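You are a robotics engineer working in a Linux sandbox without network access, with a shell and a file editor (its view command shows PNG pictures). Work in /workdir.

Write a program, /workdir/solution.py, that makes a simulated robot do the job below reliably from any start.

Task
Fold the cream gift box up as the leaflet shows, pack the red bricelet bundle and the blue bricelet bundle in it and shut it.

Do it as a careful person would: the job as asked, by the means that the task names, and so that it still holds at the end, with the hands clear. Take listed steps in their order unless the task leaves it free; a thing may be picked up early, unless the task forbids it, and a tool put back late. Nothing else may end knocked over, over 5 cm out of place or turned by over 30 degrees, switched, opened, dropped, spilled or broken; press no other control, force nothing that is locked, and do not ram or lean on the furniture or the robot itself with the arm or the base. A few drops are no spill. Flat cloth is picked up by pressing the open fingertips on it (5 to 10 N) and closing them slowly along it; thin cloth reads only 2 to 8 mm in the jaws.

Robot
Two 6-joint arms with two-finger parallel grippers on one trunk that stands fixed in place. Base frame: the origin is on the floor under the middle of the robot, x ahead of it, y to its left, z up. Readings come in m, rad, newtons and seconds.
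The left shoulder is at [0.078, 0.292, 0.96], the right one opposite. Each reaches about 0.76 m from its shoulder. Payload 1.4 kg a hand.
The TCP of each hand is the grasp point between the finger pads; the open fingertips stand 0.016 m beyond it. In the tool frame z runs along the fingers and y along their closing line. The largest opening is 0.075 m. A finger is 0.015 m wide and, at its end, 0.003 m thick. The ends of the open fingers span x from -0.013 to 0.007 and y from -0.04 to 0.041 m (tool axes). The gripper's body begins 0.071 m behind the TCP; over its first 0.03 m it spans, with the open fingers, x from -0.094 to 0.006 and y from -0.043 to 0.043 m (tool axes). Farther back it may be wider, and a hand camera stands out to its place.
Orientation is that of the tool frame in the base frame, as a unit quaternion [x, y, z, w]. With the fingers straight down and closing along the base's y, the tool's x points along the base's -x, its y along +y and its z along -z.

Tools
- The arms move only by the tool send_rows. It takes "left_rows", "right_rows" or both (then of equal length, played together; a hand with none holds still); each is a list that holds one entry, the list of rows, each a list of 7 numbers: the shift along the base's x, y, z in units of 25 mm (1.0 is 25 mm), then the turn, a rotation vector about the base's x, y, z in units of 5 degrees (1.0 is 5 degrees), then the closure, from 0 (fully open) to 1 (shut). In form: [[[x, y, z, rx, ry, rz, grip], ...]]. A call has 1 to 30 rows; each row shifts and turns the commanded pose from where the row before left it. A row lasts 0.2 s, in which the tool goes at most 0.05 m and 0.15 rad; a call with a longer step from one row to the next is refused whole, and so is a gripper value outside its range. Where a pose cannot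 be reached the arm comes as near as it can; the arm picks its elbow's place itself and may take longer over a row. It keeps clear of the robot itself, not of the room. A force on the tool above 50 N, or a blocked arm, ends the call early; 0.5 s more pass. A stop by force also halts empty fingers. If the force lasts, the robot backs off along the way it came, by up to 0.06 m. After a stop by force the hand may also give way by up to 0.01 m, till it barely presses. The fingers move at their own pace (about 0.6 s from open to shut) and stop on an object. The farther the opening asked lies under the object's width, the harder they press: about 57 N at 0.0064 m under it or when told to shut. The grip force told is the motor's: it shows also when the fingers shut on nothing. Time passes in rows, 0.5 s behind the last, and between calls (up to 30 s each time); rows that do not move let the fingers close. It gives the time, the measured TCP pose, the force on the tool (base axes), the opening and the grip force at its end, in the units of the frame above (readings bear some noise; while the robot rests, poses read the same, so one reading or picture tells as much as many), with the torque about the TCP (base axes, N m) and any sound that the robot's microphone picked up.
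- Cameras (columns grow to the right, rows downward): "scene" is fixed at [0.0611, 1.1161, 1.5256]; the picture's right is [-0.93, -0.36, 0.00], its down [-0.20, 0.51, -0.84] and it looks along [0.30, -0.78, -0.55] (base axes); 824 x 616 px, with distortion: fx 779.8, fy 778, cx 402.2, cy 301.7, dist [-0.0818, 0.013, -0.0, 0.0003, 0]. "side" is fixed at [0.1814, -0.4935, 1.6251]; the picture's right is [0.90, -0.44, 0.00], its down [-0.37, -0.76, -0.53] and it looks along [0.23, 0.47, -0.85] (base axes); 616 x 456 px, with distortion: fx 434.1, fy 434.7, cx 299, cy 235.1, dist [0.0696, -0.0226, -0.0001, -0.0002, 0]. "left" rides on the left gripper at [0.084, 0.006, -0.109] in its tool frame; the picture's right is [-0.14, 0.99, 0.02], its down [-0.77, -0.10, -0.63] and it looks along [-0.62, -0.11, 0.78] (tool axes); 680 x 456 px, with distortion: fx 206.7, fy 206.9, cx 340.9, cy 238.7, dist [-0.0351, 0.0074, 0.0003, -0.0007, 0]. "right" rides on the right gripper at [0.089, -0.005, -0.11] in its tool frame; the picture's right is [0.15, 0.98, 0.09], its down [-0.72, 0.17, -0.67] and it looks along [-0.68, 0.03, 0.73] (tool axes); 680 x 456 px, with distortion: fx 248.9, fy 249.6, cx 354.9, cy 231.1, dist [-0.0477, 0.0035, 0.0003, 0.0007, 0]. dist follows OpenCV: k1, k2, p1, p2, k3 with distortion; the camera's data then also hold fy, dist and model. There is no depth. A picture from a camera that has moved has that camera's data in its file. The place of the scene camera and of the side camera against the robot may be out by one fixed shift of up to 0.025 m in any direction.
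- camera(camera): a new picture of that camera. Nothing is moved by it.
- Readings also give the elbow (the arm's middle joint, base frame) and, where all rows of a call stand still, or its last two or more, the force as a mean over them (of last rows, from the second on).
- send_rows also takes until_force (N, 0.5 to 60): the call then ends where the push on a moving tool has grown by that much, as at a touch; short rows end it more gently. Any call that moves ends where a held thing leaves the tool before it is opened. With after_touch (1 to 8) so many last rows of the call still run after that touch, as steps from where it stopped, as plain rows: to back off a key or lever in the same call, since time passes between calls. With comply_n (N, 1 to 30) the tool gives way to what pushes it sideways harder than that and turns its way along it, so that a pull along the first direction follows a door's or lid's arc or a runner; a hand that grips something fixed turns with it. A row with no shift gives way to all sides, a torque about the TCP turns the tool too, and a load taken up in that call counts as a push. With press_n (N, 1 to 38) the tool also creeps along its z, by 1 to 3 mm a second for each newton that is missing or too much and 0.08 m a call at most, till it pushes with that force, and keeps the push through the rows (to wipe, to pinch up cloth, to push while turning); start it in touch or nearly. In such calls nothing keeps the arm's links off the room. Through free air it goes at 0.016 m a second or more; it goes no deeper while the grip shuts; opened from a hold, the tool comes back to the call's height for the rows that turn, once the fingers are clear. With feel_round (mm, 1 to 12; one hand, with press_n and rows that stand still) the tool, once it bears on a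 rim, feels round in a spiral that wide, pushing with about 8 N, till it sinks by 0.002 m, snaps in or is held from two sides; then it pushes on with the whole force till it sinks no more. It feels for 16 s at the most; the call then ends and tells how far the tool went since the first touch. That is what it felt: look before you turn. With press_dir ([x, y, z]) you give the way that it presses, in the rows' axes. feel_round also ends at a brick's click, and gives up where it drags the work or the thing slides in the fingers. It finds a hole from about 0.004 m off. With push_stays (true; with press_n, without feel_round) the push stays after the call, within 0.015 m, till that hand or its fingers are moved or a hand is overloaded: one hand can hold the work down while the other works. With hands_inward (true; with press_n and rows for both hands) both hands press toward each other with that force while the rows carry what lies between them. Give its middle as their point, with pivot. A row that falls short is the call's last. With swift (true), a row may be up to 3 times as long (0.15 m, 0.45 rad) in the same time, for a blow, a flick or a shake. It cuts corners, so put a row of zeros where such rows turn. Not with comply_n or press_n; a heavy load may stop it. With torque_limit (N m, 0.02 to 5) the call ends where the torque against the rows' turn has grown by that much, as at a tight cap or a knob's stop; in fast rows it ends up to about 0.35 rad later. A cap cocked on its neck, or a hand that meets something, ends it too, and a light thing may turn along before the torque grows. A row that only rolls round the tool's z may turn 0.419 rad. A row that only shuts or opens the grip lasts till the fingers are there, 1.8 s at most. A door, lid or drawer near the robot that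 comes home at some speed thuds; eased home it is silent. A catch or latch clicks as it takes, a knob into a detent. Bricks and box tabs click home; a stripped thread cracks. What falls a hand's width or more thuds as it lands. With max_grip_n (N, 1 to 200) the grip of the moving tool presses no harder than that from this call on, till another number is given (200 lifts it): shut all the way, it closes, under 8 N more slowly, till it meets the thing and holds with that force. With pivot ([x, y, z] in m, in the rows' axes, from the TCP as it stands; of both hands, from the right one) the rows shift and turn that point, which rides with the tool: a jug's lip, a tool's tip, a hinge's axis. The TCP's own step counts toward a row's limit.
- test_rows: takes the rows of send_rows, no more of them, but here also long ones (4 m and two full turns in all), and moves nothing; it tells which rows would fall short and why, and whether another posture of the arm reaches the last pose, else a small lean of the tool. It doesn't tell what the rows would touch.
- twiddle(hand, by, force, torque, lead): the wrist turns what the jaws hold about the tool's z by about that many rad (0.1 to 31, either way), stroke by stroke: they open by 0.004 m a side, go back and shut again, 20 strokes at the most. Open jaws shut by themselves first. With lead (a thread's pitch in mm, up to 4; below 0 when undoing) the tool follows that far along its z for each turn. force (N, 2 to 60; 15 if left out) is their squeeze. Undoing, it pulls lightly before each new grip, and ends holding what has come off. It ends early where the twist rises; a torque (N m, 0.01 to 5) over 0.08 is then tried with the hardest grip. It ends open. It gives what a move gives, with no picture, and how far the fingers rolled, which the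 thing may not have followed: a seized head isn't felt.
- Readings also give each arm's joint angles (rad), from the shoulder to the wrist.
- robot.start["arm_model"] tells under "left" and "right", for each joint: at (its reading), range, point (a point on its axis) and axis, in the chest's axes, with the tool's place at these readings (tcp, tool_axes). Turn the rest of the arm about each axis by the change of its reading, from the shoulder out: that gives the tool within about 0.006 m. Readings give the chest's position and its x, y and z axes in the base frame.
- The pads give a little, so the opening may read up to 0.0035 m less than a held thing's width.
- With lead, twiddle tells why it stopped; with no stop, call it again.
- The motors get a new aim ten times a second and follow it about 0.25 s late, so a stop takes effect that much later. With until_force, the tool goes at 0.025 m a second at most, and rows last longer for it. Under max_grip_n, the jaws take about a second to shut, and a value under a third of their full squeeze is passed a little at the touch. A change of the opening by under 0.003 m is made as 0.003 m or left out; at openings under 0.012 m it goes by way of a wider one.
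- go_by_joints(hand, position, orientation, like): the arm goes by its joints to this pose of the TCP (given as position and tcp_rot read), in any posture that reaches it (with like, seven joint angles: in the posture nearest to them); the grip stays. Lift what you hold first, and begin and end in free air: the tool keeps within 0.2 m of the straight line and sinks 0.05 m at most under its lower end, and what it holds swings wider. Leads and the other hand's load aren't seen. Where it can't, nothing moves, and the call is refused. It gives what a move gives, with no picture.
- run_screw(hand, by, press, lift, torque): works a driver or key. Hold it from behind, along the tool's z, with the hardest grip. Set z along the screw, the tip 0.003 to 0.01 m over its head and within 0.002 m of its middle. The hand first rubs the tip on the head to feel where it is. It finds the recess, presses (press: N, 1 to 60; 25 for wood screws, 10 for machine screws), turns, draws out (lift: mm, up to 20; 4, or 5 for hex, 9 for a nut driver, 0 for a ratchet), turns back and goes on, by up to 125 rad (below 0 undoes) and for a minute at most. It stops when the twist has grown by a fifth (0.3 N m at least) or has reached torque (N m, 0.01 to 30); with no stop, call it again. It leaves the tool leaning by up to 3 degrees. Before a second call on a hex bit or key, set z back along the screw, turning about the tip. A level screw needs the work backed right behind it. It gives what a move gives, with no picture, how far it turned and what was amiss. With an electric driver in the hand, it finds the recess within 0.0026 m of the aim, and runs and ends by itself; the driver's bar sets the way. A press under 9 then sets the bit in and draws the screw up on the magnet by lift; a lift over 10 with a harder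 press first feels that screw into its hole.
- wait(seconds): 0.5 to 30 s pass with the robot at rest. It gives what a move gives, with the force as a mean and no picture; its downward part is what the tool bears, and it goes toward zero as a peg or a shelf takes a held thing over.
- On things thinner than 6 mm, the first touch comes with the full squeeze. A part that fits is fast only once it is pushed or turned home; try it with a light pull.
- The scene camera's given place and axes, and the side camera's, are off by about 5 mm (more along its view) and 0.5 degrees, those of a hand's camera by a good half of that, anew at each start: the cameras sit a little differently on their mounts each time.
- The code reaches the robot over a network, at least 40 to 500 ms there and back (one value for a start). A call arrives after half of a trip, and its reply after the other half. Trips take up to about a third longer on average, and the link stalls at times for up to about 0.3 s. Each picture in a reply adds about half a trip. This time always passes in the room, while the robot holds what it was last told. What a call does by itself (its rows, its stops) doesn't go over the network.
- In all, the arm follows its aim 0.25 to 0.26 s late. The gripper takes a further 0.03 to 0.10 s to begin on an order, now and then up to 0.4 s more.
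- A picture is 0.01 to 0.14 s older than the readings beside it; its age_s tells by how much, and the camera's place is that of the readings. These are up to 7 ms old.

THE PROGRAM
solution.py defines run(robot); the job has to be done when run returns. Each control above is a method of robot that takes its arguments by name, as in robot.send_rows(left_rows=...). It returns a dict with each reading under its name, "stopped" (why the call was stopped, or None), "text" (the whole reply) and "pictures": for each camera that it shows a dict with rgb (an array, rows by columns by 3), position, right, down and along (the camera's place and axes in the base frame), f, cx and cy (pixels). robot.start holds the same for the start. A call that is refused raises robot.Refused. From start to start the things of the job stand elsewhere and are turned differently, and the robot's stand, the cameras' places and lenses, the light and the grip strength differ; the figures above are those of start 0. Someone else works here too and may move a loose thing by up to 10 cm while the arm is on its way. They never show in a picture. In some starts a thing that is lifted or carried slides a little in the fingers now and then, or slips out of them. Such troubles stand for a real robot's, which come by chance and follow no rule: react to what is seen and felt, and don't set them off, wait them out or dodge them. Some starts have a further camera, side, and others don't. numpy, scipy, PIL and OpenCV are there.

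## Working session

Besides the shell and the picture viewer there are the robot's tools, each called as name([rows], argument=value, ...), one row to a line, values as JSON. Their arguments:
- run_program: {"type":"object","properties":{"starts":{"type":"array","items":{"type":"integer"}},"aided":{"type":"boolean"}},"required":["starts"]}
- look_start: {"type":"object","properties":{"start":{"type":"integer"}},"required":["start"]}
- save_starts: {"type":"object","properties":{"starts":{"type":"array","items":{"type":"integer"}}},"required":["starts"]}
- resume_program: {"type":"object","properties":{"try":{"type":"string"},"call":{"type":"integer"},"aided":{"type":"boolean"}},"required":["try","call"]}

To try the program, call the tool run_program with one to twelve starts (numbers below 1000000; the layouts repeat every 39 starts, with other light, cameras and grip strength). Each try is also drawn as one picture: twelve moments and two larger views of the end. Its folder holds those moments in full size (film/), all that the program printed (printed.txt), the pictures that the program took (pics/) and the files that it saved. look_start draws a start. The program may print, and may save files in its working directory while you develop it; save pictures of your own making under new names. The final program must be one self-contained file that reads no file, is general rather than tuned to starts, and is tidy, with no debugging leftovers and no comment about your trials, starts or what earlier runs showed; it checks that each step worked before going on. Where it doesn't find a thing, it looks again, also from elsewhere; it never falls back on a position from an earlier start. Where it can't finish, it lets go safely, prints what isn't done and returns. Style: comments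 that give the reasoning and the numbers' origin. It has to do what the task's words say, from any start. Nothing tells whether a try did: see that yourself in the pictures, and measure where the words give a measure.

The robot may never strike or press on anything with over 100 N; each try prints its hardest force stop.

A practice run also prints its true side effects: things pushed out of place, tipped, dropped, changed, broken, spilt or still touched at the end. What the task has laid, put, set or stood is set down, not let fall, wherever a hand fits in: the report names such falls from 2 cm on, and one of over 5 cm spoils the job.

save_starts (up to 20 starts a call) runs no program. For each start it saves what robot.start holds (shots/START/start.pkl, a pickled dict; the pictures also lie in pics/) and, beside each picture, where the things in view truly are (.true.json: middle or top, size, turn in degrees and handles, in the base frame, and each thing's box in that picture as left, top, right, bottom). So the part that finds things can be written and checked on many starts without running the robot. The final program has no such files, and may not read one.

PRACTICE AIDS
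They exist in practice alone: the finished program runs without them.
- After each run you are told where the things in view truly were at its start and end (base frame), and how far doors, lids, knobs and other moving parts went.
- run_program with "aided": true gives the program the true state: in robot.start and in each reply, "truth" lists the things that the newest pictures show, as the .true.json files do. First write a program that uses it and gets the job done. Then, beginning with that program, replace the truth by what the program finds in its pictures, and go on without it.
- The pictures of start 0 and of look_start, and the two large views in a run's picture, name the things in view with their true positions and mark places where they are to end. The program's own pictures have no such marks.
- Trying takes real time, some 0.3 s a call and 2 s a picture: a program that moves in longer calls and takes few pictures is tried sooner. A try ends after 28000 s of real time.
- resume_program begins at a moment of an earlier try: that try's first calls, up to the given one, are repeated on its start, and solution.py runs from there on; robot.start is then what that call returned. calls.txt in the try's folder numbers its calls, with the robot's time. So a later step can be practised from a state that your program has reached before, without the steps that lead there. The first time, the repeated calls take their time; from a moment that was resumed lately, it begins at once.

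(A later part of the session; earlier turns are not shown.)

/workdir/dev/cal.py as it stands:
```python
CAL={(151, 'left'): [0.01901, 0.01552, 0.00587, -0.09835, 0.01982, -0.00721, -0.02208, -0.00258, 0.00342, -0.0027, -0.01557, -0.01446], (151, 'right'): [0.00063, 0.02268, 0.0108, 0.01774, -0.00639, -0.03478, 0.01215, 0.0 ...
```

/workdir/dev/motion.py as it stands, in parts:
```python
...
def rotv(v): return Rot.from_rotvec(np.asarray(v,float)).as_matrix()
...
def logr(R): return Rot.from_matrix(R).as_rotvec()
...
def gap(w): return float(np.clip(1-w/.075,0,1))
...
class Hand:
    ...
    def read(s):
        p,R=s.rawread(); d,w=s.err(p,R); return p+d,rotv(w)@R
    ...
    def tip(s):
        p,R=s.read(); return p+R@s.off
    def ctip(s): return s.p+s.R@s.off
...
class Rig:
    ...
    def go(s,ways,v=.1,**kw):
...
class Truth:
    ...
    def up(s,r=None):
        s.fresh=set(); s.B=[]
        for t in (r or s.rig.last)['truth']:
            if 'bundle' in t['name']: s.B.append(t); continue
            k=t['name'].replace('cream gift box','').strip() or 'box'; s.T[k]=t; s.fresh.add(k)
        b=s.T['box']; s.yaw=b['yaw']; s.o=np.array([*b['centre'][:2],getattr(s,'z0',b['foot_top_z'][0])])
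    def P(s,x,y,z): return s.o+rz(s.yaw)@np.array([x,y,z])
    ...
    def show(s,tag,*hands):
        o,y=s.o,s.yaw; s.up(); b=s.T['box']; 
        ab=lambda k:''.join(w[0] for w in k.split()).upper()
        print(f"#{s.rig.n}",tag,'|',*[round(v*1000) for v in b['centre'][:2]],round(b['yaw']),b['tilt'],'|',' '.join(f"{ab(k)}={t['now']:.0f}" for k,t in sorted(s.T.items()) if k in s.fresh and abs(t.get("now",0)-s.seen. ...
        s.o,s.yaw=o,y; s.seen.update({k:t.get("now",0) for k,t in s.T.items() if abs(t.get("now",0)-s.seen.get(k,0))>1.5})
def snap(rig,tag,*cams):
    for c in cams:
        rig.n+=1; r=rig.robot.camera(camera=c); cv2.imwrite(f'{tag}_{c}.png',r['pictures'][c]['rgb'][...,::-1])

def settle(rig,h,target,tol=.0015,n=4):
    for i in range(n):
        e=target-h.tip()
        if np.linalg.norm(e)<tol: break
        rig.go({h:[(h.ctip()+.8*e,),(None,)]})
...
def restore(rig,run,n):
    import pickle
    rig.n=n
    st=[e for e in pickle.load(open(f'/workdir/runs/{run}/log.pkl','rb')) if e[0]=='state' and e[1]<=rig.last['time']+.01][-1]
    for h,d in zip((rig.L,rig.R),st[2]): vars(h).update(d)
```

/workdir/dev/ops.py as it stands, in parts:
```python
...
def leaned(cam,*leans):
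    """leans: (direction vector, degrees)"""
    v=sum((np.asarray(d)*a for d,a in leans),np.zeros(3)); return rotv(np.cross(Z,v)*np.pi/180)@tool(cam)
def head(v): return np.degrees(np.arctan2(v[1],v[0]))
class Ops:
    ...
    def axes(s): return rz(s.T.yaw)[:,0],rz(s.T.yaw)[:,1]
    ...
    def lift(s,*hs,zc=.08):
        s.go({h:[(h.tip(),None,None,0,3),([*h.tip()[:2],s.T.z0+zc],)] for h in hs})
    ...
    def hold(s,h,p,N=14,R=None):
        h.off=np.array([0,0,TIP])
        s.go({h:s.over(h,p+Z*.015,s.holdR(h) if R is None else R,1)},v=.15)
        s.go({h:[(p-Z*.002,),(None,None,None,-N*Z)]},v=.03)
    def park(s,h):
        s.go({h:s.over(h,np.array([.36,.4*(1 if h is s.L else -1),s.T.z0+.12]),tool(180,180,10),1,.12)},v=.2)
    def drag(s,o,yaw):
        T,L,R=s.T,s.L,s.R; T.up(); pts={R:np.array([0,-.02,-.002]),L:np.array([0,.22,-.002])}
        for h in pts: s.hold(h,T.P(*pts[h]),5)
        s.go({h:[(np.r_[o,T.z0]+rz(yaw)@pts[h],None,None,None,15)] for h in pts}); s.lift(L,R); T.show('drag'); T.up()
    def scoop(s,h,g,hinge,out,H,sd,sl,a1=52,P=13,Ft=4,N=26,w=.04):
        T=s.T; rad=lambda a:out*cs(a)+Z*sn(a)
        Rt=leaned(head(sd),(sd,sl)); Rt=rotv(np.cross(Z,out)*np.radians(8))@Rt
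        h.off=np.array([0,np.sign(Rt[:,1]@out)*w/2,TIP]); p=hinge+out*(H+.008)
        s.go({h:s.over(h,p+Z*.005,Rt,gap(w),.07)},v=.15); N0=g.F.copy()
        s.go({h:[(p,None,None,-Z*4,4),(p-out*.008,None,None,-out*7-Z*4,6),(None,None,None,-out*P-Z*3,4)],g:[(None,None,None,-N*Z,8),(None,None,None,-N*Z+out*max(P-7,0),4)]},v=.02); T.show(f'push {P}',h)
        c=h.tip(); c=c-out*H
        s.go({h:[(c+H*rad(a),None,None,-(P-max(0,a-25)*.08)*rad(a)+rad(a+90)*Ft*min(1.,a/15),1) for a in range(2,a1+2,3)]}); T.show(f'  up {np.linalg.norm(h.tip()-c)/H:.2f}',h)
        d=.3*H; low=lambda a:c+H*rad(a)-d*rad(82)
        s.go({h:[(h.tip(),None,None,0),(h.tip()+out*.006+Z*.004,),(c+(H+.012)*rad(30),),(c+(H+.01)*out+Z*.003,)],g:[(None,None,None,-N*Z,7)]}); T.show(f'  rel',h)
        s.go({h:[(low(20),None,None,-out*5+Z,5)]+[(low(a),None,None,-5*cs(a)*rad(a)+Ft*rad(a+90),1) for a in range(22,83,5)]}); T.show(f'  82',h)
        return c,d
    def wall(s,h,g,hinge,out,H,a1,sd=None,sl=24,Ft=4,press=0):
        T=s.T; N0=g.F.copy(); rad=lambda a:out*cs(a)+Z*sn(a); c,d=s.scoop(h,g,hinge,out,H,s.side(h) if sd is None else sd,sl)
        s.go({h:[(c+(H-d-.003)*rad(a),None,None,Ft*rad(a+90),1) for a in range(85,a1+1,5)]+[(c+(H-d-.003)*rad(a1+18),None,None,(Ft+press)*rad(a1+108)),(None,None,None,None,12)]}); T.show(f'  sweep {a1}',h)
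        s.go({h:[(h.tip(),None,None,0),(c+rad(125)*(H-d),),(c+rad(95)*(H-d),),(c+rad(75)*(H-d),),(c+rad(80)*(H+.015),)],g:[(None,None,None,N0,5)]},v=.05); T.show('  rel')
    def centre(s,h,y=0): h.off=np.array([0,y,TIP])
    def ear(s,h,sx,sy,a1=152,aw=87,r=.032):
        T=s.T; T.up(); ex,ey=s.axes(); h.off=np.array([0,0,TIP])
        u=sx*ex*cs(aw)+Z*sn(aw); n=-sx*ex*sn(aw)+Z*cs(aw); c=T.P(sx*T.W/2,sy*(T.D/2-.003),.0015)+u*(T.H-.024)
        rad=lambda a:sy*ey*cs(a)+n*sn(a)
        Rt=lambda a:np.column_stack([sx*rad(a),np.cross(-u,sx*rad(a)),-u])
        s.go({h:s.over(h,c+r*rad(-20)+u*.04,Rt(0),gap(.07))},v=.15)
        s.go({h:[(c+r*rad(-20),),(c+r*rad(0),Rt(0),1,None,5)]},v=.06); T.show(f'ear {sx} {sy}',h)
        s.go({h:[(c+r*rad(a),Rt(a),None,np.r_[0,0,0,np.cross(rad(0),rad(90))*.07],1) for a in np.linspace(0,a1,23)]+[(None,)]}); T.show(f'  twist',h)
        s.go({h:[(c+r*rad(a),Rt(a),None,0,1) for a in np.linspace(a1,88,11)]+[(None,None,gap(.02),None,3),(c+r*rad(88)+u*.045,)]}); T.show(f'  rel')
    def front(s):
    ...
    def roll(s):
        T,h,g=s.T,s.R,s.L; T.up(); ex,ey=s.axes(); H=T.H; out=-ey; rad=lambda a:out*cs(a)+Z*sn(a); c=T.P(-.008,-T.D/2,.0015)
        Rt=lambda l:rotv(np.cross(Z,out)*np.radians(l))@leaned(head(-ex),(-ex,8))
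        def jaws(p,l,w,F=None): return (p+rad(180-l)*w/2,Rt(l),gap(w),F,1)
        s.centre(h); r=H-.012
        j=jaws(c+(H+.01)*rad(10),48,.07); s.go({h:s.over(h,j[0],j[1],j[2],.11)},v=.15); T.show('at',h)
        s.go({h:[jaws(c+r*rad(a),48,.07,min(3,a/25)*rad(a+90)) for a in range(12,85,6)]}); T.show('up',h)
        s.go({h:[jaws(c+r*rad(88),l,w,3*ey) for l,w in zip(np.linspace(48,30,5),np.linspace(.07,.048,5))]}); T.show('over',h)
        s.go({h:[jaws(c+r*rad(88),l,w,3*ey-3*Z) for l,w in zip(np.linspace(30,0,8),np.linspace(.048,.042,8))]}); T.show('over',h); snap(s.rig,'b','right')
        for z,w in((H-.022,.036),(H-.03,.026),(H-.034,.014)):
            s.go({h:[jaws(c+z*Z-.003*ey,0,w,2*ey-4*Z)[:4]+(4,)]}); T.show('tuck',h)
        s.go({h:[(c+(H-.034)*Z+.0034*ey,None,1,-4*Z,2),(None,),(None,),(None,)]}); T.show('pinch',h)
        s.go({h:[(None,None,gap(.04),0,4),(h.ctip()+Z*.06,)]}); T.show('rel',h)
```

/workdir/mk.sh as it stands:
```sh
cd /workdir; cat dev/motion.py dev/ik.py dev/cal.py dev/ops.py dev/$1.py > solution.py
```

resume_program(try="043_start9", call=51, aided=true)

```text
start 9: the program ran to its end; ended at 234 s after 23 calls; force stops 0; side effects: gift box is still touched; picture: runs/044_start9/film.png
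truly, at the start (base frame, m): cream gift box middle [0.405, -0.016, 0.738], turned 6.0 degrees; bricelet bundle middle [0.553, -0.382, 0.749], turned -113.0 degrees; cream gift box inside top [0.405, -0.015, 0.739], turned 6.0 degrees; bricelet bundle middle [0.401, 0.48, 0.749], turned -152.0 degrees; cream gift box lid middle [0.384, 0.196, 0.738], turned to 0.0 degrees (shut 90.0, open 0.0); cream gift box left lid wing middle [0.293, 0.191, 0.738], turned to 0.0 degrees (shut 90.0, open 0.0); cream gift box back wall middle [0.394, 0.093, 0.738], turned to -0.0 degrees (shut 90.0, open 0.0); cream gift box left back ear middle [0.294, 0.082, 0.738], turned to 0.0 degrees (shut 90.0, open 0.0); cream gift box lid flap middle [0.375, 0.296, 0.738], turned to 0.0 degrees (shut 90.0, open 0.0); cream gift box right lid wing middle [0.475, 0.209, 0.738], turned to 0.0 degrees (shut 90.0, open 0.0); cream gift box right back ear middle [0.495, 0.102, 0.738], turned to 0.0 degrees (shut 90.0, open 0.0); cream gift box left side middle [0.304, -0.026, 0.738], turned to -0.0 degrees (shut 90.0, open 0.0); cream gift box right side middle [0.506, -0.007, 0.738], turned to -0.0 degrees (shut 90.0, open 0.0); cream gift box front wall middle [0.416, -0.125, 0.738], turned to -0.0 degrees (shut 90.0, open 0.0); cream gift box left front ear middle [0.315, -0.134, 0.738], turned to -0.0 degrees (shut 90.0, open 0.0); cream gift box inner wall middle [0.421, -0.182, 0.738], turned to -0.0 degrees (shut 90.0, open 0.0)
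truly, at the end (base frame, m): cream gift box middle [0.376, -0.087, 0.738], turned 2.0 degrees; bricelet bundle middle [0.553, -0.382, 0.749], turned -113.0 degrees; cream gift box inside top [0.376, -0.085, 0.739], turned 2.0 degrees; bricelet bundle middle [0.401, 0.48, 0.749], turned -152.0 degrees; cream gift box inner wall middle [0.379, -0.186, 0.802], turned to 61.5 degrees (shut 90.0, open 0.0); cream gift box left back ear middle [0.323, -0.002, 0.765], turned to 79.4 degrees (shut 90.0, open 0.0); cream gift box wall top middle [0.379, -0.203, 0.781], turned to 22.2 degrees (shut 90.0, open 0.0); cream gift box right back ear middle [0.424, 0.004, 0.765], turned to 72.6 degrees (shut 90.0, open 0.0); cream gift box back wall middle [0.372, 0.023, 0.738], turned to 0.0 degrees (shut 90.0, open 0.0); cream gift box front wall middle [0.379, -0.186, 0.758], turned to 51.5 degrees (shut 90.0, open 0.0); cream gift box left front ear middle [0.328, -0.171, 0.765], turned to 83.9 degrees (shut 90.0, open 0.0); cream gift box right side middle [0.453, -0.084, 0.763], turned to 85.8 degrees (shut 90.0, open 0.0); cream gift box left side middle [0.298, -0.089, 0.763], turned to 85.8 degrees (shut 90.0, open 0.0); cream gift box right front ear middle [0.429, -0.168, 0.765], turned to 83.9 degrees (shut 90.0, open 0.0); cream gift box lid middle [0.369, 0.127, 0.738], turned to -0.0 degrees (shut 90.0, open 0.0); cream gift box right lid wing middle [0.461, 0.133, 0.738], turned to 0.1 degrees (shut 90.0, open 0.0)
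truly, parts that move: cream gift box lid turns from 90 (shut) to 0 (open) degrees: 0 at the start, -0.1 to 1.7 on the way, -0 at the end; cream gift box left lid wing turns from 90 (shut) to 0 (open) degrees: 0 at the start, 0 to 0.1 on the way, 0.1 at the end; cream gift box back wall turns from 90 (shut) to 0 (open) degrees: -0 at the start, -1.3 to 2.2 on the way, 0 at the end; cream gift box left back ear turns from 90 (shut) to 0 (open) degrees: 0 at the start, -41.7 to 151.3 on the way, 79.4 at the end; cream gift box lid flap turns from 90 (shut) to 0 (open) degrees: 0 at the start, 0 to 0.1 on the way, 0.1 at the end; cream gift box right lid wing turns from 90 (shut) to 0 (open) degrees: 0 at the start, 0 to 0.1 on the way, 0.1 at the end; cream gift box right back ear turns from 90 (shut) to 0 (open) degrees: 0 at the start, -38.1 to 137.2 on the way, 72.6 at the end; cream gift box left side turns from 90 (shut) to 0 (open) degrees: -0 at the start, -0 to 92.6 on the way, 85.8 at the end
#54 tilt | 374 -85 2 3 | LBE=79 LFE=79 LS=88 RBE=73 RFE=79 RS=79 | l -72,14,49 F3,-8,-1 w2/59
#55 under | 374 -85 2 4 |  | r -3,-176,9 F3,-2,-2 w40/0
#56 let | 375 -85 2 4 | BW=2 L=2 | r -3,-176,9 F3,-3,-2 w40/0
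#58 held | 375 -86 2 0 | BW=0 FW=9 IW=4 L=-0 WT=4 | r -3,-175,9 F4,-3,-2 w40/0
#59 up | 375 -86 2 0 | FW=88 IW=6 LFE=89 LS=84 RFE=89 WT=7 | r 1,-76,93 F-6,-3,-1 w40/0
#60 roll | 375 -86 2 0 | FW=92 IW=13 LFE=106 RFE=98 WT=38 | r 1,-44,79 F-4,-5,1 w40/1
#61 roll | 375 -86 2 0 | IW=16 LFE=94 WT=45 | r 1,-45,70 F-2,-6,11 w40/0
#62 roll | 375 -86 2 0 | FW=85 IW=59 LFE=89 RFE=88 RS=81 WT=42 | r 0,-51,50 F1,-1,14 w39/0
#63 rel | 375 -86 2 0 | FW=50 IW=30 LFE=82 RFE=80 WT=22 | r -3,-137,74 F7,2,-1 w40/0
#64 at | 376 -86 2 0 | FW=37 IW=43 LFE=79 WT=30 | r -9,-121,43 F-1,0,5 w70/1
#65 up | 376 -87 2 0 | FW=86 IW=30 LFE=89 LS=82 RFE=89 WT=22 | r -9,-62,69 F3,-3,-3 w70/1
#66 over | 376 -87 2 0 | FW=91 IW=39 LFE=97 RFE=96 WT=31 | r -7,-61,58 F-2,-4,-1 w48/0
#67 over | 376 -87 2 0 | IW=65 WT=38 | r -7,-60,46 F-6,-6,5 w42/0
#69 tuck | 376 -87 2 0 | IW=83 LFE=94 RFE=94 WT=33 | r -7,-65,39 F0,-1,11 w36/0
#70 tuck | 376 -87 2 0 | IW=96 RS=83 WT=29 | r -7,-69,38 F-2,-2,16 w28/11
#71 tuck | 376 -87 2 0 | FW=89 IW=110 LFE=90 RFE=89 WT=28 | r -7,-73,37 F0,-2,19 w20/38
#72 pinch | 376 -87 2 0 | IW=116 LS=85 RS=85 WT=31 | r -6,-76,37 F1,1,20 w16/41
#73 rel | 376 -87 2 0 | FW=52 IW=62 LFE=84 RFE=84 WT=22 | r -6,-79,80 F0,0,-3 w40/0
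```

```bash
cd /workdir
python3 - <<'E'
s=open('dev/ops.py').read()
s=s.replace("a1=152,aw=87","a1=152,aw=90").replace("np.linspace(0,a1,23)]+[(None,)]","np.linspace(0,a1,23)]+[(None,None,None,None,10)]")
s=s.replace("T.show(f'push {P}',h)","").replace("; T.show(f'  rel',h)","").replace("; T.show(f'  82',h)","").replace("; T.show(f'ear {sx} {sy}',h)","")
s=s.replace("2*ey-4*Z)[:4]","2*ey-10*Z)[:4]")
open('dev/ops.py','w').write(s)
E
cat > dev/e9.py <<'E'
def main(robot):
    o=Ops(robot); L,R,T=o.L,o.R,o.T; W,D,H=T.W,T.D,T.H
    o.drag([.365,-.05],3); ex,ey=o.axes(); o.park(R)
    o.hold(L,T.P(.045,.02,0)); o.wall(R,L,T.P(-W/2,0,0),-ex,H,145,press=17)
    o.lift(L); o.park(R); T.up(); o.hold(L,T.P(-.04,0.015,0)); o.wall(R,L,T.P(W/2,-.015,0),ex,H,145,press=17)
    o.lift(L,R); o.hold(R,T.P(0,-.12,0),10,leaned(180,(-ey,22))); o.ear(L,1,1)
    o.lift(L,R); o.hold(L,T.P(0,.2,0),10,leaned(180,(ey,22)))
    o.ear(R,-1,1); o.ear(R,-1,-1); o.ear(R,1,-1); o.lift(L)
    o.front(); o.roll(); snap(o.rig,'a','right')
E
sh mk.sh e9
```

```text
(no output)
```

run_program(starts=[9], aided=true)

```text
start 9: the program ran to its end; ended at 246 s after 78 calls; force stops 0; side effects: gift box is still touched; picture: runs/045_start9/film.png
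truly, at the start (base frame, m): cream gift box middle [0.405, -0.016, 0.738], turned 6.0 degrees; bricelet bundle middle [0.553, -0.382, 0.749], turned -113.0 degrees; cream gift box inside top [0.405, -0.015, 0.739], turned 6.0 degrees; bricelet bundle middle [0.401, 0.48, 0.749], turned -152.0 degrees; cream gift box lid middle [0.384, 0.196, 0.738], turned to 0.0 degrees (shut 90.0, open 0.0); cream gift box left lid wing middle [0.293, 0.191, 0.738], turned to 0.0 degrees (shut 90.0, open 0.0); cream gift box back wall middle [0.394, 0.093, 0.738], turned to -0.0 degrees (shut 90.0, open 0.0); cream gift box left back ear middle [0.294, 0.082, 0.738], turned to 0.0 degrees (shut 90.0, open 0.0); cream gift box lid flap middle [0.375, 0.296, 0.738], turned to 0.0 degrees (shut 90.0, open 0.0); cream gift box right lid wing middle [0.475, 0.209, 0.738], turned to 0.0 degrees (shut 90.0, open 0.0); cream gift box right back ear middle [0.495, 0.102, 0.738], turned to 0.0 degrees (shut 90.0, open 0.0); cream gift box left side middle [0.304, -0.026, 0.738], turned to -0.0 degrees (shut 90.0, open 0.0); cream gift box right side middle [0.506, -0.007, 0.738], turned to -0.0 degrees (shut 90.0, open 0.0); cream gift box front wall middle [0.416, -0.125, 0.738], turned to -0.0 degrees (shut 90.0, open 0.0); cream gift box left front ear middle [0.315, -0.134, 0.738], turned to -0.0 degrees (shut 90.0, open 0.0); cream gift box inner wall middle [0.421, -0.182, 0.738], turned to -0.0 degrees (shut 90.0, open 0.0)
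truly, at the end (base frame, m): cream gift box middle [0.383, -0.06, 0.738], turned 8.0 degrees; bricelet bundle middle [0.553, -0.382, 0.749], turned -113.0 degrees; cream gift box inside top [0.383, -0.058, 0.739], turned 8.0 degrees; bricelet bundle middle [0.401, 0.48, 0.749], turned -152.0 degrees; cream gift box inner wall middle [0.395, -0.15, 0.797], turned to 42.3 degrees (shut 90.0, open 0.0); cream gift box left back ear middle [0.325, 0.016, 0.763], turned to 85.0 degrees (shut 90.0, open 0.0); cream gift box right back ear middle [0.419, 0.035, 0.763], turned to 73.6 degrees (shut 90.0, open 0.0); cream gift box wall top middle [0.398, -0.173, 0.781], turned to 55.6 degrees (shut 90.0, open 0.0); cream gift box back wall middle [0.368, 0.049, 0.738], turned to 0.0 degrees (shut 90.0, open 0.0); cream gift box front wall middle [0.396, -0.158, 0.758], turned to 51.9 degrees (shut 90.0, open 0.0); cream gift box left front ear middle [0.346, -0.147, 0.763], turned to 87.2 degrees (shut 90.0, open 0.0); cream gift box right side middle [0.458, -0.049, 0.763], turned to 90.0 degrees (shut 90.0, open 0.0); cream gift box left side middle [0.308, -0.07, 0.763], turned to 90.0 degrees (shut 90.0, open 0.0); cream gift box right front ear middle [0.442, -0.134, 0.763], turned to 87.2 degrees (shut 90.0, open 0.0); cream gift box lid middle [0.354, 0.152, 0.738], turned to -0.0 degrees (shut 90.0, open 0.0); cream gift box right lid wing middle [0.444, 0.168, 0.738], turned to 0.1 degrees (shut 90.0, open 0.0)
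truly, parts that move: cream gift box lid turns from 90 (shut) to 0 (open) degrees: 0 at the start, -0.6 to 1.8 on the way, -0 at the end; cream gift box left lid wing turns from 90 (shut) to 0 (open) degrees: 0 at the start, 0 to 0 on the way, 0 at the end; cream gift box back wall turns from 90 (shut) to 0 (open) degrees: -0 at the start, -2.3 to 2.3 on the way, 0 at the end; cream gift box left back ear turns from 90 (shut) to 0 (open) degrees: 0 at the start, -77.3 to 151.5 on the way, 85 at the end; cream gift box lid flap turns from 90 (shut) to 0 (open) degrees: 0 at the start, 0 to 0 on the way, 0 at the end; cream gift box right lid wing turns from 90 (shut) to 0 (open) degrees: 0 at the start, 0 to 0.1 on the way, 0.1 at the end; cream gift box right back ear turns from 90 (shut) to 0 (open) degrees: 0 at the start, -77.3 to 131 on the way, 73.6 at the end; cream gift box left side turns from 90 (shut) to 0 (open) degrees: -0 at the start, -0 to 160.7 on the way, 90 at the end
#6 drag | 385 -41 2 0 |  |
#12   up 0.97 | 389 -43 4 0 | LS=46 | r -107,-3,40 F-8,3,0 w41/4
#16   sweep 145 | 389 -43 4 0 | LBE=-77 LFE=-77 LS=161 | r -39,2,12 F-7,0,20 w40/1
#17   rel | 389 -43 4 0 | LBE=-42 LFE=-42 LS=93 |
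#24   up 0.97 | 386 -46 2 0 | RS=40 | r 108,-15,29 F15,0,2 w41/6
#28   sweep 145 | 386 -46 2 0 | RBE=-77 RFE=-77 RS=161 | r 33,-11,6 F7,1,21 w40/2
#29   rel | 386 -47 2 0 | RBE=-41 RFE=-41 RS=92 |
#36   twist | 374 -58 12 1 | BW=-2 RBE=131 RS=84 | l 55,61,31 F2,-1,1 w2/59
#37   rel | 383 -55 8 0 | BW=-0 RBE=74 |
#44   twist | 383 -55 8 0 | LBE=152 LS=90 | r -60,54,30 F4,3,0 w2/59
#45   rel | 383 -55 8 0 | LBE=85 |
#49   twist | 382 -56 7 0 | BW=-2 LFE=153 L=2 | r -58,-48,29 F2,3,-2 w2/59
#50   rel | 383 -56 7 0 | LFE=86 |
#54   twist | 385 -56 8 1 | RFE=151 RS=90 | r 60,-49,29 F5,4,-1 w2/59
#55   rel | 385 -56 8 0 | RFE=85 |
#58 tilt | 382 -59 8 3 | LS=87 | l -73,14,49 F4,-8,-2 w2/59
#59 under | 382 -59 8 4 |  | r -5,-173,7 F5,-3,-3 w40/0
#60 let | 382 -59 8 4 | BW=2 FW=2 | r -5,-173,7 F4,-2,-3 w40/0
#62 held | 382 -59 8 0 | BW=0 FW=9 IW=4 L=-0 WT=4 | r -4,-173,7 F3,-3,-2 w40/1
#63 up | 382 -59 8 0 | FW=89 IW=6 LFE=90 RFE=90 WT=7 | r -1,-74,92 F-7,-5,0 w40/1
#64 roll | 382 -59 8 0 | IW=13 WT=42 | r -1,-41,78 F-4,-5,1 w40/0
#65 roll | 382 -59 8 0 | WT=51 | r -2,-45,68 F1,-5,11 w40/0
#66 roll | 383 -59 8 0 | FW=78 LS=90 WT=93 | r -3,-57,46 F-2,-1,11 w40/0
#67 rel | 383 -59 8 0 | FW=50 IW=2 LFE=87 RFE=87 WT=51 | r -7,-137,73 F5,2,0 w40/0
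#68 at | 383 -59 8 0 | FW=36 IW=3 WT=67 | r -9,-119,43 F0,0,4 w70/1
#69 up | 383 -59 8 0 | FW=87 IW=1 LFE=89 RFE=89 WT=51 | r -10,-61,68 F3,-3,-2 w70/0
#70 over | 383 -59 8 0 | FW=90 WT=64 | r -8,-61,57 F1,-4,-2 w48/0
#71 over | 383 -59 8 0 | IW=10 WT=92 | r -8,-61,42 F-5,-4,3 w42/0
#73 tuck | 383 -60 8 0 | IW=38 WT=98 | r -11,-66,23 F2,1,5 w33/3
#74 tuck | 383 -60 8 0 | IW=56 | r -12,-70,15 F1,0,7 w26/2
#75 tuck | 383 -60 8 0 | FW=89 IW=74 WT=88 | r -13,-73,15 F2,-1,10 w18/35
#76 pinch | 383 -60 8 0 | IW=83 WT=83 | r -12,-74,16 F3,0,5 w17/56
#77 rel | 383 -60 8 0 | FW=52 IW=42 LFE=87 RFE=87 WT=56 | r -6,-79,81 F2,2,-4 w40/0
```

```bash
cd /workdir
cat > dev/e11.py <<'E'
def main(robot):
    s=o=Ops(robot); L,R,T=o.L,o.R,o.T; W,D,H=T.W,T.D,T.H; restore(o.rig,'045_start9',76); ex,ey=o.axes(); h=R; R0=h.R
    for l in(4,8,12,16,0):
        s.go({h:[(None,rotv(ex*np.radians(l))@R0,None,0,4)]}); T.show(f'lean {l} {np.degrees(logr(h.read()[1]@R0.T)@ex):.0f}',h)
    s.go({h:[(None,None,gap(.04),0,4),(h.ctip()+Z*.06,)]}); T.show('rel',h); snap(o.rig,'a','right')
E
sh mk.sh e11
```

```text
(no output)
```

resume_program(try="045_start9", call=76, aided=true)

```text
start 9: the program ran to its end; ended at 254 s after 7 calls; force stops 0; side effects: gift box is still touched; picture: runs/046_start9/film.png
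truly, at the start (base frame, m): cream gift box middle [0.405, -0.016, 0.738], turned 6.0 degrees; bricelet bundle middle [0.553, -0.382, 0.749], turned -113.0 degrees; cream gift box inside top [0.405, -0.015, 0.739], turned 6.0 degrees; bricelet bundle middle [0.401, 0.48, 0.749], turned -152.0 degrees; cream gift box lid middle [0.384, 0.196, 0.738], turned to 0.0 degrees (shut 90.0, open 0.0); cream gift box left lid wing middle [0.293, 0.191, 0.738], turned to 0.0 degrees (shut 90.0, open 0.0); cream gift box back wall middle [0.394, 0.093, 0.738], turned to -0.0 degrees (shut 90.0, open 0.0); cream gift box left back ear middle [0.294, 0.082, 0.738], turned to 0.0 degrees (shut 90.0, open 0.0); cream gift box lid flap middle [0.375, 0.296, 0.738], turned to 0.0 degrees (shut 90.0, open 0.0); cream gift box right lid wing middle [0.475, 0.209, 0.738], turned to 0.0 degrees (shut 90.0, open 0.0); cream gift box right back ear middle [0.495, 0.102, 0.738], turned to 0.0 degrees (shut 90.0, open 0.0); cream gift box left side middle [0.304, -0.026, 0.738], turned to -0.0 degrees (shut 90.0, open 0.0); cream gift box right side middle [0.506, -0.007, 0.738], turned to -0.0 degrees (shut 90.0, open 0.0); cream gift box front wall middle [0.416, -0.125, 0.738], turned to -0.0 degrees (shut 90.0, open 0.0); cream gift box left front ear middle [0.315, -0.134, 0.738], turned to -0.0 degrees (shut 90.0, open 0.0); cream gift box inner wall middle [0.421, -0.182, 0.738], turned to -0.0 degrees (shut 90.0, open 0.0)
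truly, at the end (base frame, m): cream gift box middle [0.385, -0.065, 0.738], turned 6.0 degrees; bricelet bundle middle [0.553, -0.382, 0.749], turned -113.0 degrees; cream gift box inside top [0.385, -0.063, 0.739], turned 6.0 degrees; bricelet bundle middle [0.401, 0.48, 0.749], turned -152.0 degrees; cream gift box wall top middle [0.394, -0.145, 0.79], turned to 74.4 degrees (shut 90.0, open 0.0); cream gift box left back ear middle [0.328, 0.012, 0.763], turned to 85.0 degrees (shut 90.0, open 0.0); cream gift box right back ear middle [0.423, 0.029, 0.763], turned to 73.6 degrees (shut 90.0, open 0.0); cream gift box back wall middle [0.373, 0.044, 0.738], turned to 0.0 degrees (shut 90.0, open 0.0); cream gift box inner wall middle [0.393, -0.141, 0.765], turned to 104.5 degrees (shut 90.0, open 0.0); cream gift box front wall middle [0.394, -0.148, 0.763], turned to 89.7 degrees (shut 90.0, open 0.0); cream gift box left front ear middle [0.346, -0.15, 0.763], turned to 89.6 degrees (shut 90.0, open 0.0); cream gift box right side middle [0.46, -0.056, 0.763], turned to 90.0 degrees (shut 90.0, open 0.0); cream gift box left side middle [0.309, -0.073, 0.763], turned to 90.0 degrees (shut 90.0, open 0.0); cream gift box right front ear middle [0.442, -0.14, 0.763], turned to 89.6 degrees (shut 90.0, open 0.0); cream gift box lid middle [0.361, 0.148, 0.738], turned to -0.0 degrees (shut 90.0, open 0.0); cream gift box right lid wing middle [0.451, 0.161, 0.738], turned to 0.1 degrees (shut 90.0, open 0.0)
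truly, parts that move: cream gift box lid turns from 90 (shut) to 0 (open) degrees: 0 at the start, -0.6 to 1.8 on the way, -0 at the end; cream gift box left lid wing turns from 90 (shut) to 0 (open) degrees: 0 at the start, 0 to 0 on the way, 0 at the end; cream gift box back wall turns from 90 (shut) to 0 (open) degrees: -0 at the start, -2.3 to 2.3 on the way, 0 at the end; cream gift box left back ear turns from 90 (shut) to 0 (open) degrees: 0 at the start, -77.3 to 151.5 on the way, 85 at the end; cream gift box lid flap turns from 90 (shut) to 0 (open) degrees: 0 at the start, 0 to 0 on the way, 0 at the end; cream gift box right lid wing turns from 90 (shut) to 0 (open) degrees: 0 at the start, 0 to 0.1 on the way, 0.1 at the end; cream gift box right back ear turns from 90 (shut) to 0 (open) degrees: 0 at the start, -77.3 to 131 on the way, 73.6 at the end; cream gift box left side turns from 90 (shut) to 0 (open) degrees: -0 at the start, -0 to 160.7 on the way, 90 at the end
#77 lean 4 4 | 383 -60 8 0 | FW=90 IW=109 LBE=85 LFE=90 LS=90 RBE=74 RFE=90 RS=90 WT=70 | r -11,-79,17 F5,5,-1 w10/59
#78 lean 8 5 | 383 -61 7 0 | IW=111 | r -10,-80,17 F7,9,-2 w10/59
#79 lean 12 8 | 384 -64 6 0 | IW=113 WT=63 | r -10,-79,17 F3,10,-2 w12/59
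#80 lean 16 11 | 385 -65 6 0 | IW=116 WT=57 | r -10,-78,18 F2,10,0 w13/59
#81 lean 0 -0 | 385 -65 6 0 | IW=106 WT=74 | r -11,-78,16 F-5,-4,0 w8/59
#82 rel | 385 -65 6 0 | IW=104 | r -4,-74,81 F3,1,-2 w40/0
```

```bash
cd /workdir
cat > dev/e11.py <<'E'
def main(robot):
    s=o=Ops(robot); L,R,T=o.L,o.R,o.T; W,D,H=T.W,T.D,T.H; restore(o.rig,'046_start9',82); ex,ey=o.axes(); h=R; R0=h.R
    p=T.P(0,-D/2+.003,H+.004)
    s.go({h:[(p+Z*.02,None,gap(.003),0,4),(None,),(None,)]}); settle(s.rig,h,p+Z*.012); d=h.ctip()-h.tip(); T.show('at',h)
    for F in(4,10,18,28):
        s.go({h:[(p+d,None,None,-F*Z,5)]}); T.show(f'press {F}',h)
    s.lift(h); T.show('rel',h); snap(o.rig,'a','right')
E
sh mk.sh e11
```

```text
(no output)
```

resume_program(try="046_start9", call=82, aided=true)

```text
start 9: the program ran to its end; ended at 265 s after 8 calls; force stops 0; side effects: gift box is still touched; picture: runs/047_start9/film.png
truly, at the start (base frame, m): cream gift box middle [0.405, -0.016, 0.738], turned 6.0 degrees; bricelet bundle middle [0.553, -0.382, 0.749], turned -113.0 degrees; cream gift box inside top [0.405, -0.015, 0.739], turned 6.0 degrees; bricelet bundle middle [0.401, 0.48, 0.749], turned -152.0 degrees; cream gift box lid middle [0.384, 0.196, 0.738], turned to 0.0 degrees (shut 90.0, open 0.0); cream gift box left lid wing middle [0.293, 0.191, 0.738], turned to 0.0 degrees (shut 90.0, open 0.0); cream gift box back wall middle [0.394, 0.093, 0.738], turned to -0.0 degrees (shut 90.0, open 0.0); cream gift box left back ear middle [0.294, 0.082, 0.738], turned to 0.0 degrees (shut 90.0, open 0.0); cream gift box lid flap middle [0.375, 0.296, 0.738], turned to 0.0 degrees (shut 90.0, open 0.0); cream gift box right lid wing middle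 [0.475, 0.209, 0.738], turned to 0.0 degrees (shut 90.0, open 0.0); cream gift box right back ear middle [0.495, 0.102, 0.738], turned to 0.0 degrees (shut 90.0, open 0.0); cream gift box left side middle [0.304, -0.026, 0.738], turned to -0.0 degrees (shut 90.0, open 0.0); cream gift box right side middle [0.506, -0.007, 0.738], turned to -0.0 degrees (shut 90.0, open 0.0); cream gift box front wall middle [0.416, -0.125, 0.738], turned to -0.0 degrees (shut 90.0, open 0.0); cream gift box left front ear middle [0.315, -0.134, 0.738], turned to -0.0 degrees (shut 90.0, open 0.0); cream gift box inner wall middle [0.421, -0.182, 0.738], turned to -0.0 degrees (shut 90.0, open 0.0)
truly, at the end (base frame, m): cream gift box middle [0.385, -0.065, 0.738], turned 6.0 degrees; bricelet bundle middle [0.553, -0.382, 0.749], turned -113.0 degrees; cream gift box inside top [0.385, -0.063, 0.739], turned 6.0 degrees; bricelet bundle middle [0.401, 0.48, 0.749], turned -152.0 degrees; cream gift box wall top middle [0.394, -0.145, 0.789], turned to 80.5 degrees (shut 90.0, open 0.0); cream gift box left back ear middle [0.329, 0.012, 0.763], turned to 85.0 degrees (shut 90.0, open 0.0); cream gift box right back ear middle [0.423, 0.029, 0.763], turned to 73.6 degrees (shut 90.0, open 0.0); cream gift box back wall middle [0.373, 0.044, 0.738], turned to 0.0 degrees (shut 90.0, open 0.0); cream gift box inner wall middle [0.393, -0.141, 0.765], turned to 98.6 degrees (shut 90.0, open 0.0); cream gift box front wall middle [0.394, -0.148, 0.763], turned to 89.5 degrees (shut 90.0, open 0.0); cream gift box left front ear middle [0.346, -0.15, 0.763], turned to 89.6 degrees (shut 90.0, open 0.0); cream gift box right side middle [0.46, -0.056, 0.763], turned to 90.0 degrees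 (shut 90.0, open 0.0); cream gift box left side middle [0.309, -0.073, 0.763], turned to 90.0 degrees (shut 90.0, open 0.0); cream gift box lid middle [0.361, 0.148, 0.738], turned to -0.0 degrees (shut 90.0, open 0.0); cream gift box right lid wing middle [0.452, 0.161, 0.738], turned to 0.1 degrees (shut 90.0, open 0.0); cream gift box left lid wing middle [0.27, 0.141, 0.738], turned to 0.0 degrees (shut 90.0, open 0.0)
truly, parts that move: cream gift box lid turns from 90 (shut) to 0 (open) degrees: 0 at the start, 0 to 0 on the way, -0 at the end; cream gift box left lid wing turns from 90 (shut) to 0 (open) degrees: 0 at the start, 0 to 0 on the way, 0 at the end; cream gift box back wall turns from 90 (shut) to 0 (open) degrees: -0 at the start, -0 to -0 on the way, 0 at the end; cream gift box left back ear turns from 90 (shut) to 0 (open) degrees: 0 at the start, 0 to 85 on the way, 85 at the end; cream gift box lid flap turns from 90 (shut) to 0 (open) degrees: 0 at the start, 0 to 0 on the way, 0 at the end; cream gift box right lid wing turns from 90 (shut) to 0 (open) degrees: 0 at the start, 0 to 0.1 on the way, 0.1 at the end; cream gift box right back ear turns from 90 (shut) to 0 (open) degrees: 0 at the start, 0 to 73.6 on the way, 73.6 at the end; cream gift box left side turns from 90 (shut) to 0 (open) degrees: -0 at the start, -0 to 90 on the way, 90 at the end
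#84 at | 385 -65 6 0 | FW=90 IW=104 LBE=85 LFE=90 LS=90 RBE=74 RS=90 WT=75 | r -1,-82,67 F-1,0,2 w2/0
#85 press 4 | 385 -65 6 0 |  | r -6,-83,51 F-1,0,3 w2/0
#86 press 10 | 385 -65 6 0 | IW=99 WT=80 | r -7,-84,50 F-1,0,9 w2/0
   SOUND ['heard: click, click']
#87 press 18 | 385 -65 6 0 |  | r -7,-83,48 F-2,-1,16 w2/0
#88 press 28 | 385 -65 6 0 |  | r -10,-84,46 F1,0,27 w2/0
#89 rel | 385 -65 6 0 |  | r -6,-85,83 F-1,1,-2 w2/0
```

```bash
cd /workdir
cat tmp/fit0.py tmp/lib.py
```

```text
import sys; sys.path.insert(0,'/workdir/tmp')
from lib import *
from scipy.optimize import least_squares
from scipy.ndimage import map_coordinates
exec(open('/workdir/dev/motion.py').read()); exec(open('/workdir/dev/ik.py').read())
def outline(W,D,H):
    w,d,H=W*500,D*500,H*1000
    f=-(d+H+6.8+H-2); fe=-(d-3.2+.72*w); be=d-3.2+H+6; l0=d+H; l1=l0+2*d-10; wx=w-4.4; wh=H-8.5
    half=[(.34*w,f),(.35*w,f-3),(.75*w,f-3),(.76*w,f),(w-4.5,f),(w-2,-(d+H+6.8)),(w-2,-(d+H)),(w+4,-(d+H)),(w+4,fe),(w+H-13,fe),(w+H-2,fe+20),(w+H-2,-d+2),(w+H,-d+2),(w+H,d-2),(w+H-2,d-2),(w+H-2,be-20),(w+H-13,be),(w+4,be),(wx,l0),(wx+.5*wh,l0+17),(wx+wh,l0+H),(wx+wh,l1-21),(wx,l1-7),(wx,l1),(wx-3,l1),(wx-16,l1+H-9)]
    P=np.array(half+[(-x,y) for x,y in half[::-1]])/1000
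    return P
def samples(P,step=.006):
    pts=[];nr=[]
    for a,b in zip(P,np.roll(P,-1,0)):
        L=np.linalg.norm(b-a)
        if L<.012: continue
        n=max(1,int((L-.006)/step)); t=(b-a)/L
        for s in (np.arange(n)+.5)/n*(L-.006)+.003: pts.append(a+t*s); nr.append([t[1],-t[0]])
    return np.c_[pts,np.full(len(pts),.002)],np.c_[nr,np.zeros(len(nr))]
def moved(c,x):
    R=rotv(x[3:6]); d=dict(c); d['position']=c['position']+x[:3]
    for k in('right','down','along'): d[k]=R@c[k]
    return d
def match(c,g,P,N,rng):
    uv=proj(c,P); Tn=np.cross(N,Z); t=proj(c,P+Tn*1e-3)-uv; n=np.c_[t[:,1],-t[:,0]]; n/=np.linalg.norm(n,axis=1)[:,None]
    n*=np.sign(((proj(c,P+N*1e-3)-uv)*n).sum(1))[:,None]
    s=np.arange(-rng-3,rng+3.01,.5); q=uv[:,None]+s[None,:,None]*n[:,None]
    h,w=g.shape; v=P-c['position']; ok=(v@c['along']>.42*np.linalg.norm(v,axis=1))&(uv[:,0]>4)&(uv[:,0]<w-5)&(uv[:,1]>4)&(uv[:,1]<h-5)
    I=map_coordinates(g,[q[...,1],q[...,0]],order=1,mode='nearest')
    G=I[:,4:-8]-I[:,8:-4]; ss=s[6:-6]; G=np.nan_to_num(G,nan=0)
    k=(G*np.exp(-.5*(ss/rng)**2)).argmax(1); k=np.clip(k,1,len(ss)-2); i=np.arange(len(P))
    a,b,d=G[i,k-1],G[i,k],G[i,k+1]; off=ss[k]+.25*np.clip((a-d)/np.minimum(a-2*b+d,-1e-6),-2,2)
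    ok&=(b>25)&np.isfinite(I[i,k])&np.isfinite(I[i,k+12])
    return ok,uv+off[:,None]*n,n
def gray(c):
    rgb=c['rgb'].astype(np.float32); g=rgb[...,1].copy()
    b=cv2.blur(rgb,(5,5)); m=((b.max(2)-b.min(2))<.2*b.max(2))&(b.max(2)<110)
    g[cv2.dilate(m.astype(np.uint8),np.ones((5,5)))>0]=np.nan
    return g
def pnp(c,P,N):
    g=gray(c); x=np.zeros(6)
    for rng in (25,20,12,6,4,3):
        ok,q,n=match(moved(c,x),g,P,N,rng)
        f=lambda x:np.r_[((proj(moved(c,x),P[ok])-q[ok])*n[ok]).sum(1),x[:3]/.01*(1 if rng<10 else 8),x[3:]/.05]
        r=least_squares(f,x,loss='cauchy',f_scale=rng/5,x_scale=[.001]*3+[.005]*3); x=r.x
    res=r.fun[:-6]
    return x,(abs(res)<1).sum(),ok.sum(),np.sqrt(np.diag(np.linalg.pinv(r.jac.T@r.jac)))
def truthpose(tr):
    T={t['name'].replace('cream gift box','').strip() or 'box':t for t in tr}
    b=T['box']; c=np.array(b['centre'][:2]); v=np.array(T['lid flap']['centre'][:2])-c
    H=np.linalg.norm(np.array(T['lid']['pivot'][:2])-c)-b['size'][1]/2
    return np.array([*c,b['foot_top_z'][0]]),np.degrees(np.arctan2(v[1],v[0]))-90,b['size'][0],b['size'][1],H
if __name__=='__main__':
  np.set_printoptions(precision=1,suppress=True,linewidth=200); avs=[]
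  for s in (9,33,10):
    d=pickle.load(open(f'/workdir/runs/006_start{s}/data.pkl','rb'))
    o,yaw,W,D,H=truthpose([t for e in d for t in e[2]['truth']]); print(s,o,yaw,W,D,H)
    P,N=samples(outline(W,D,H)); P=P@rz(yaw).T+o; N=N@rz(yaw).T; res=[]; ims=[]
    for cam,c,r in d:
        c['rgb']=cv2.imdecode(c['rgb'],1); x,n,m,sd=pnp(c,P,N); res.append((cam,{k:v for k,v in c.items() if k!='rgb'},r,x,n,m,sd))
        if cam in('left','right') and n>.7*m:
            cc=moved(c,x); cc['rgb']=gray(c)+1; im=rect(cc,o+Z*.002,rz(yaw)[:,1],rz(yaw)[:,0],(-.21,.36),(-.145,.145),.0004); im[im==0]=np.nan; ims.append(im)
    print([f'{r[4]}/{r[5]}' for r in res])
    pickle.dump(res,open(f'/workdir/tmp/pnp{s}.pkl','wb'))
    av=cv2.cvtColor(np.nan_to_num(np.nanmedian(ims,0)).clip(0,255).astype(np.uint8),cv2.COLOR_GRAY2BGR); cv2.imwrite(f'/workdir/tmp/av{s}.png',av)
    O=outline(W,D,H); cv2.polylines(av,[np.int32(np.c_[O[:,1]+.21,O[:,0]+.145]/.0004*16)],True,(0,0,255),1,cv2.LINE_AA,4); avs.append(av)
  cv2.imwrite('/workdir/tmp/m.png',np.vstack(avs[:2]))
import pickle, json, glob, numpy as np, cv2
def load(s):
    st=pickle.load(open(f'/workdir/shots/{s}/start.pkl','rb'))
    T={};B={}
    for f in glob.glob(f'/workdir/shots/{s}/pics/*.true.json'):
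        for t in json.load(open(f))['things']:
            if 'bundle' in t['name']: B[tuple(t['centre'])]=t
            else: T[t['name'].replace('cream gift box','').strip() or 'box']=t
    return st,T,list(B.values())
def proj(c,P):
    P=np.asarray(P,float)-np.asarray(c['position'])
    z=P@np.asarray(c['along']); x=P@np.asarray(c['right'])/z; y=P@np.asarray(c['down'])/z
    k1,k2,p1,p2,k3=c['dist']; r2=x*x+y*y; d=1+k1*r2+k2*r2*r2+k3*r2**3
    u=x*d+2*p1*x*y+p2*(r2+2*x*x); v=y*d+p1*(r2+2*y*y)+2*p2*x*y
    return np.stack([c['f']*u+c['cx'],c['fy']*v+c['cy']],-1)
def rect(c,o,ex,ey,xr,yr,res):
    xs=np.arange(xr[0],xr[1],res); ys=np.arange(yr[0],yr[1],res)
    X,Y=np.meshgrid(xs,ys)
    P=np.asarray(o)+X[...,None]*np.asarray(ex)+Y[...,None]*np.asarray(ey)
    uv=proj(c,P).astype(np.float32)
    return cv2.remap(c['rgb'],uv[...,0],uv[...,1],cv2.INTER_CUBIC)
```

```bash
cd /workdir && python3 - <<'E'
s=open('dev/ops.py').read()
s=s.replace("rad(a1+18),None,None,(Ft+press)*rad(a1+108))","rad(min(180,a1+18)),None,None,(Ft+press)*rad(min(270,a1+108)))")
open('dev/ops.py','w').write(s)
E
cat > dev/e11.py <<'E'
def main(robot):
    s=o=Ops(robot); L,R,T=o.L,o.R,o.T; W,D,H=T.W,T.D,T.H; restore(o.rig,'047_start9',89); ex,ey=o.axes()
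    o.lift(L); o.park(L); l0=D/2+H; l1=l0+D-.01; wx=W/2-.0044; ym=l0+.095
    o.hold(R,T.P(0,l0+.05,0),14,leaned(head(-ey),(-ey,25))); o.wall(L,R,T.P(0,l1,0),ey,H-.009,170,sd=-ex,sl=8,press=5); o.park(L)
    o.lift(R); T.up(); o.hold(R,T.P(.04,ym-.02,0)); o.wall(L,R,T.P(-wx,ym,0),-ex,H-.0085,170,press=5); o.park(L)
    o.lift(R); T.up(); o.hold(R,T.P(-.035,ym-.025,0)); o.wall(L,R,T.P(wx,ym+.005,0),ex,H-.0085,170,press=5); o.lift(L,R); snap(o.rig,'a','left','scene')
E
sh mk.sh e11
```

```text
(no output)
```

resume_program(try="047_start9", call=89, aided=true)

```text
start 9: the program ran to its end; ended at 305 s after 12 calls; force stops 0; side effects: gift box lid is still touched; gift box flap is still touched; picture: runs/048_start9/film.png
truly, at the start (base frame, m): cream gift box middle [0.405, -0.016, 0.738], turned 6.0 degrees; bricelet bundle middle [0.553, -0.382, 0.749], turned -113.0 degrees; cream gift box inside top [0.405, -0.015, 0.739], turned 6.0 degrees; bricelet bundle middle [0.401, 0.48, 0.749], turned -152.0 degrees; cream gift box lid middle [0.384, 0.196, 0.738], turned to 0.0 degrees (shut 90.0, open 0.0); cream gift box left lid wing middle [0.293, 0.191, 0.738], turned to 0.0 degrees (shut 90.0, open 0.0); cream gift box back wall middle [0.394, 0.093, 0.738], turned to -0.0 degrees (shut 90.0, open 0.0); cream gift box left back ear middle [0.294, 0.082, 0.738], turned to 0.0 degrees (shut 90.0, open 0.0); cream gift box lid flap middle [0.375, 0.296, 0.738], turned to 0.0 degrees (shut 90.0, open 0.0); cream gift box right lid wing middle [0.475, 0.209, 0.738], turned to 0.0 degrees (shut 90.0, open 0.0); cream gift box right back ear middle [0.495, 0.102, 0.738], turned to 0.0 degrees (shut 90.0, open 0.0); cream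 gift box left side middle [0.304, -0.026, 0.738], turned to -0.0 degrees (shut 90.0, open 0.0); cream gift box right side middle [0.506, -0.007, 0.738], turned to -0.0 degrees (shut 90.0, open 0.0); cream gift box front wall middle [0.416, -0.125, 0.738], turned to -0.0 degrees (shut 90.0, open 0.0); cream gift box left front ear middle [0.315, -0.134, 0.738], turned to -0.0 degrees (shut 90.0, open 0.0); cream gift box inner wall middle [0.421, -0.182, 0.738], turned to -0.0 degrees (shut 90.0, open 0.0)
truly, at the end (base frame, m): cream gift box middle [0.385, -0.065, 0.738], turned 6.0 degrees; bricelet bundle middle [0.553, -0.382, 0.749], turned -113.0 degrees; cream gift box inside top [0.385, -0.063, 0.739], turned 6.0 degrees; bricelet bundle middle [0.401, 0.48, 0.749], turned -152.0 degrees; cream gift box lid flap middle [0.352, 0.226, 0.759], turned to 88.3 degrees (shut 90.0, open 0.0); cream gift box lid middle [0.361, 0.148, 0.738], turned to 0.0 degrees (shut 90.0, open 0.0); cream gift box back wall middle [0.373, 0.044, 0.738], turned to -0.0 degrees (shut 90.0, open 0.0); cream gift box right back ear middle [0.423, 0.028, 0.763], turned to 73.6 degrees (shut 90.0, open 0.0); cream gift box right lid wing middle [0.451, 0.161, 0.738], turned to 0.1 degrees (shut 90.0, open 0.0); cream gift box left back ear middle [0.328, 0.012, 0.763], turned to 85.0 degrees (shut 90.0, open 0.0); cream gift box left lid wing middle [0.27, 0.141, 0.738], turned to 0.1 degrees (shut 90.0, open 0.0); cream gift box right side middle [0.46, -0.057, 0.763], turned to 90.0 degrees (shut 90.0, open 0.0); cream gift box left side middle [0.309, -0.073, 0.763], turned to 90.0 degrees (shut 90.0, open 0.0); cream gift box inner wall middle [0.393, -0.141, 0.765], turned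 to 98.6 degrees (shut 90.0, open 0.0); cream gift box wall top middle [0.394, -0.145, 0.789], turned to 80.5 degrees (shut 90.0, open 0.0); cream gift box front wall middle [0.394, -0.148, 0.763], turned to 89.5 degrees (shut 90.0, open 0.0)
truly, parts that move: cream gift box lid turns from 90 (shut) to 0 (open) degrees: 0 at the start, 0 to 0 on the way, 0 at the end; cream gift box left lid wing turns from 90 (shut) to 0 (open) degrees: 0 at the start, 0 to 0.1 on the way, 0.1 at the end; cream gift box back wall turns from 90 (shut) to 0 (open) degrees: -0 at the start, -0 to -0 on the way, -0 at the end; cream gift box left back ear turns from 90 (shut) to 0 (open) degrees: 0 at the start, 0 to 85 on the way, 85 at the end; cream gift box lid flap turns from 90 (shut) to 0 (open) degrees: 0 at the start, 0 to 91 on the way, 88.3 at the end; cream gift box right lid wing turns from 90 (shut) to 0 (open) degrees: 0 at the start, 0 to 0.1 on the way, 0.1 at the end; cream gift box right back ear turns from 90 (shut) to 0 (open) degrees: 0 at the start, 0 to 73.6 on the way, 73.6 at the end; cream gift box left side turns from 90 (shut) to 0 (open) degrees: -0 at the start, -0 to 90 on the way, 90 at the end
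#96   up 1.04 | 385 -65 6 0 | FW=90 IW=99 LBE=85 LS=90 LF=54 RBE=74 RS=90 WT=80 | l -4,315,30 F0,11,5 w41/5
#100   sweep 170 | 385 -65 6 0 | LF=88 | l -6,292,-4 F-1,5,6 w40/2
   !! ['left hw 8 (row 8: the arm would meet the other arm; short by 0.005 m and 0.0 rad)']
```

```bash
cd /workdir && sed -i 's/o.hold(R,T.P(0,l0+.05,0),14,leaned(head(-ey),(-ey,25)))/o.hold(R,T.P(0,l0+.06,0),14,leaned(head(-ex),(-ey,28)))/' dev/e11.py; sh mk.sh e11
```

```text
(no output)
```

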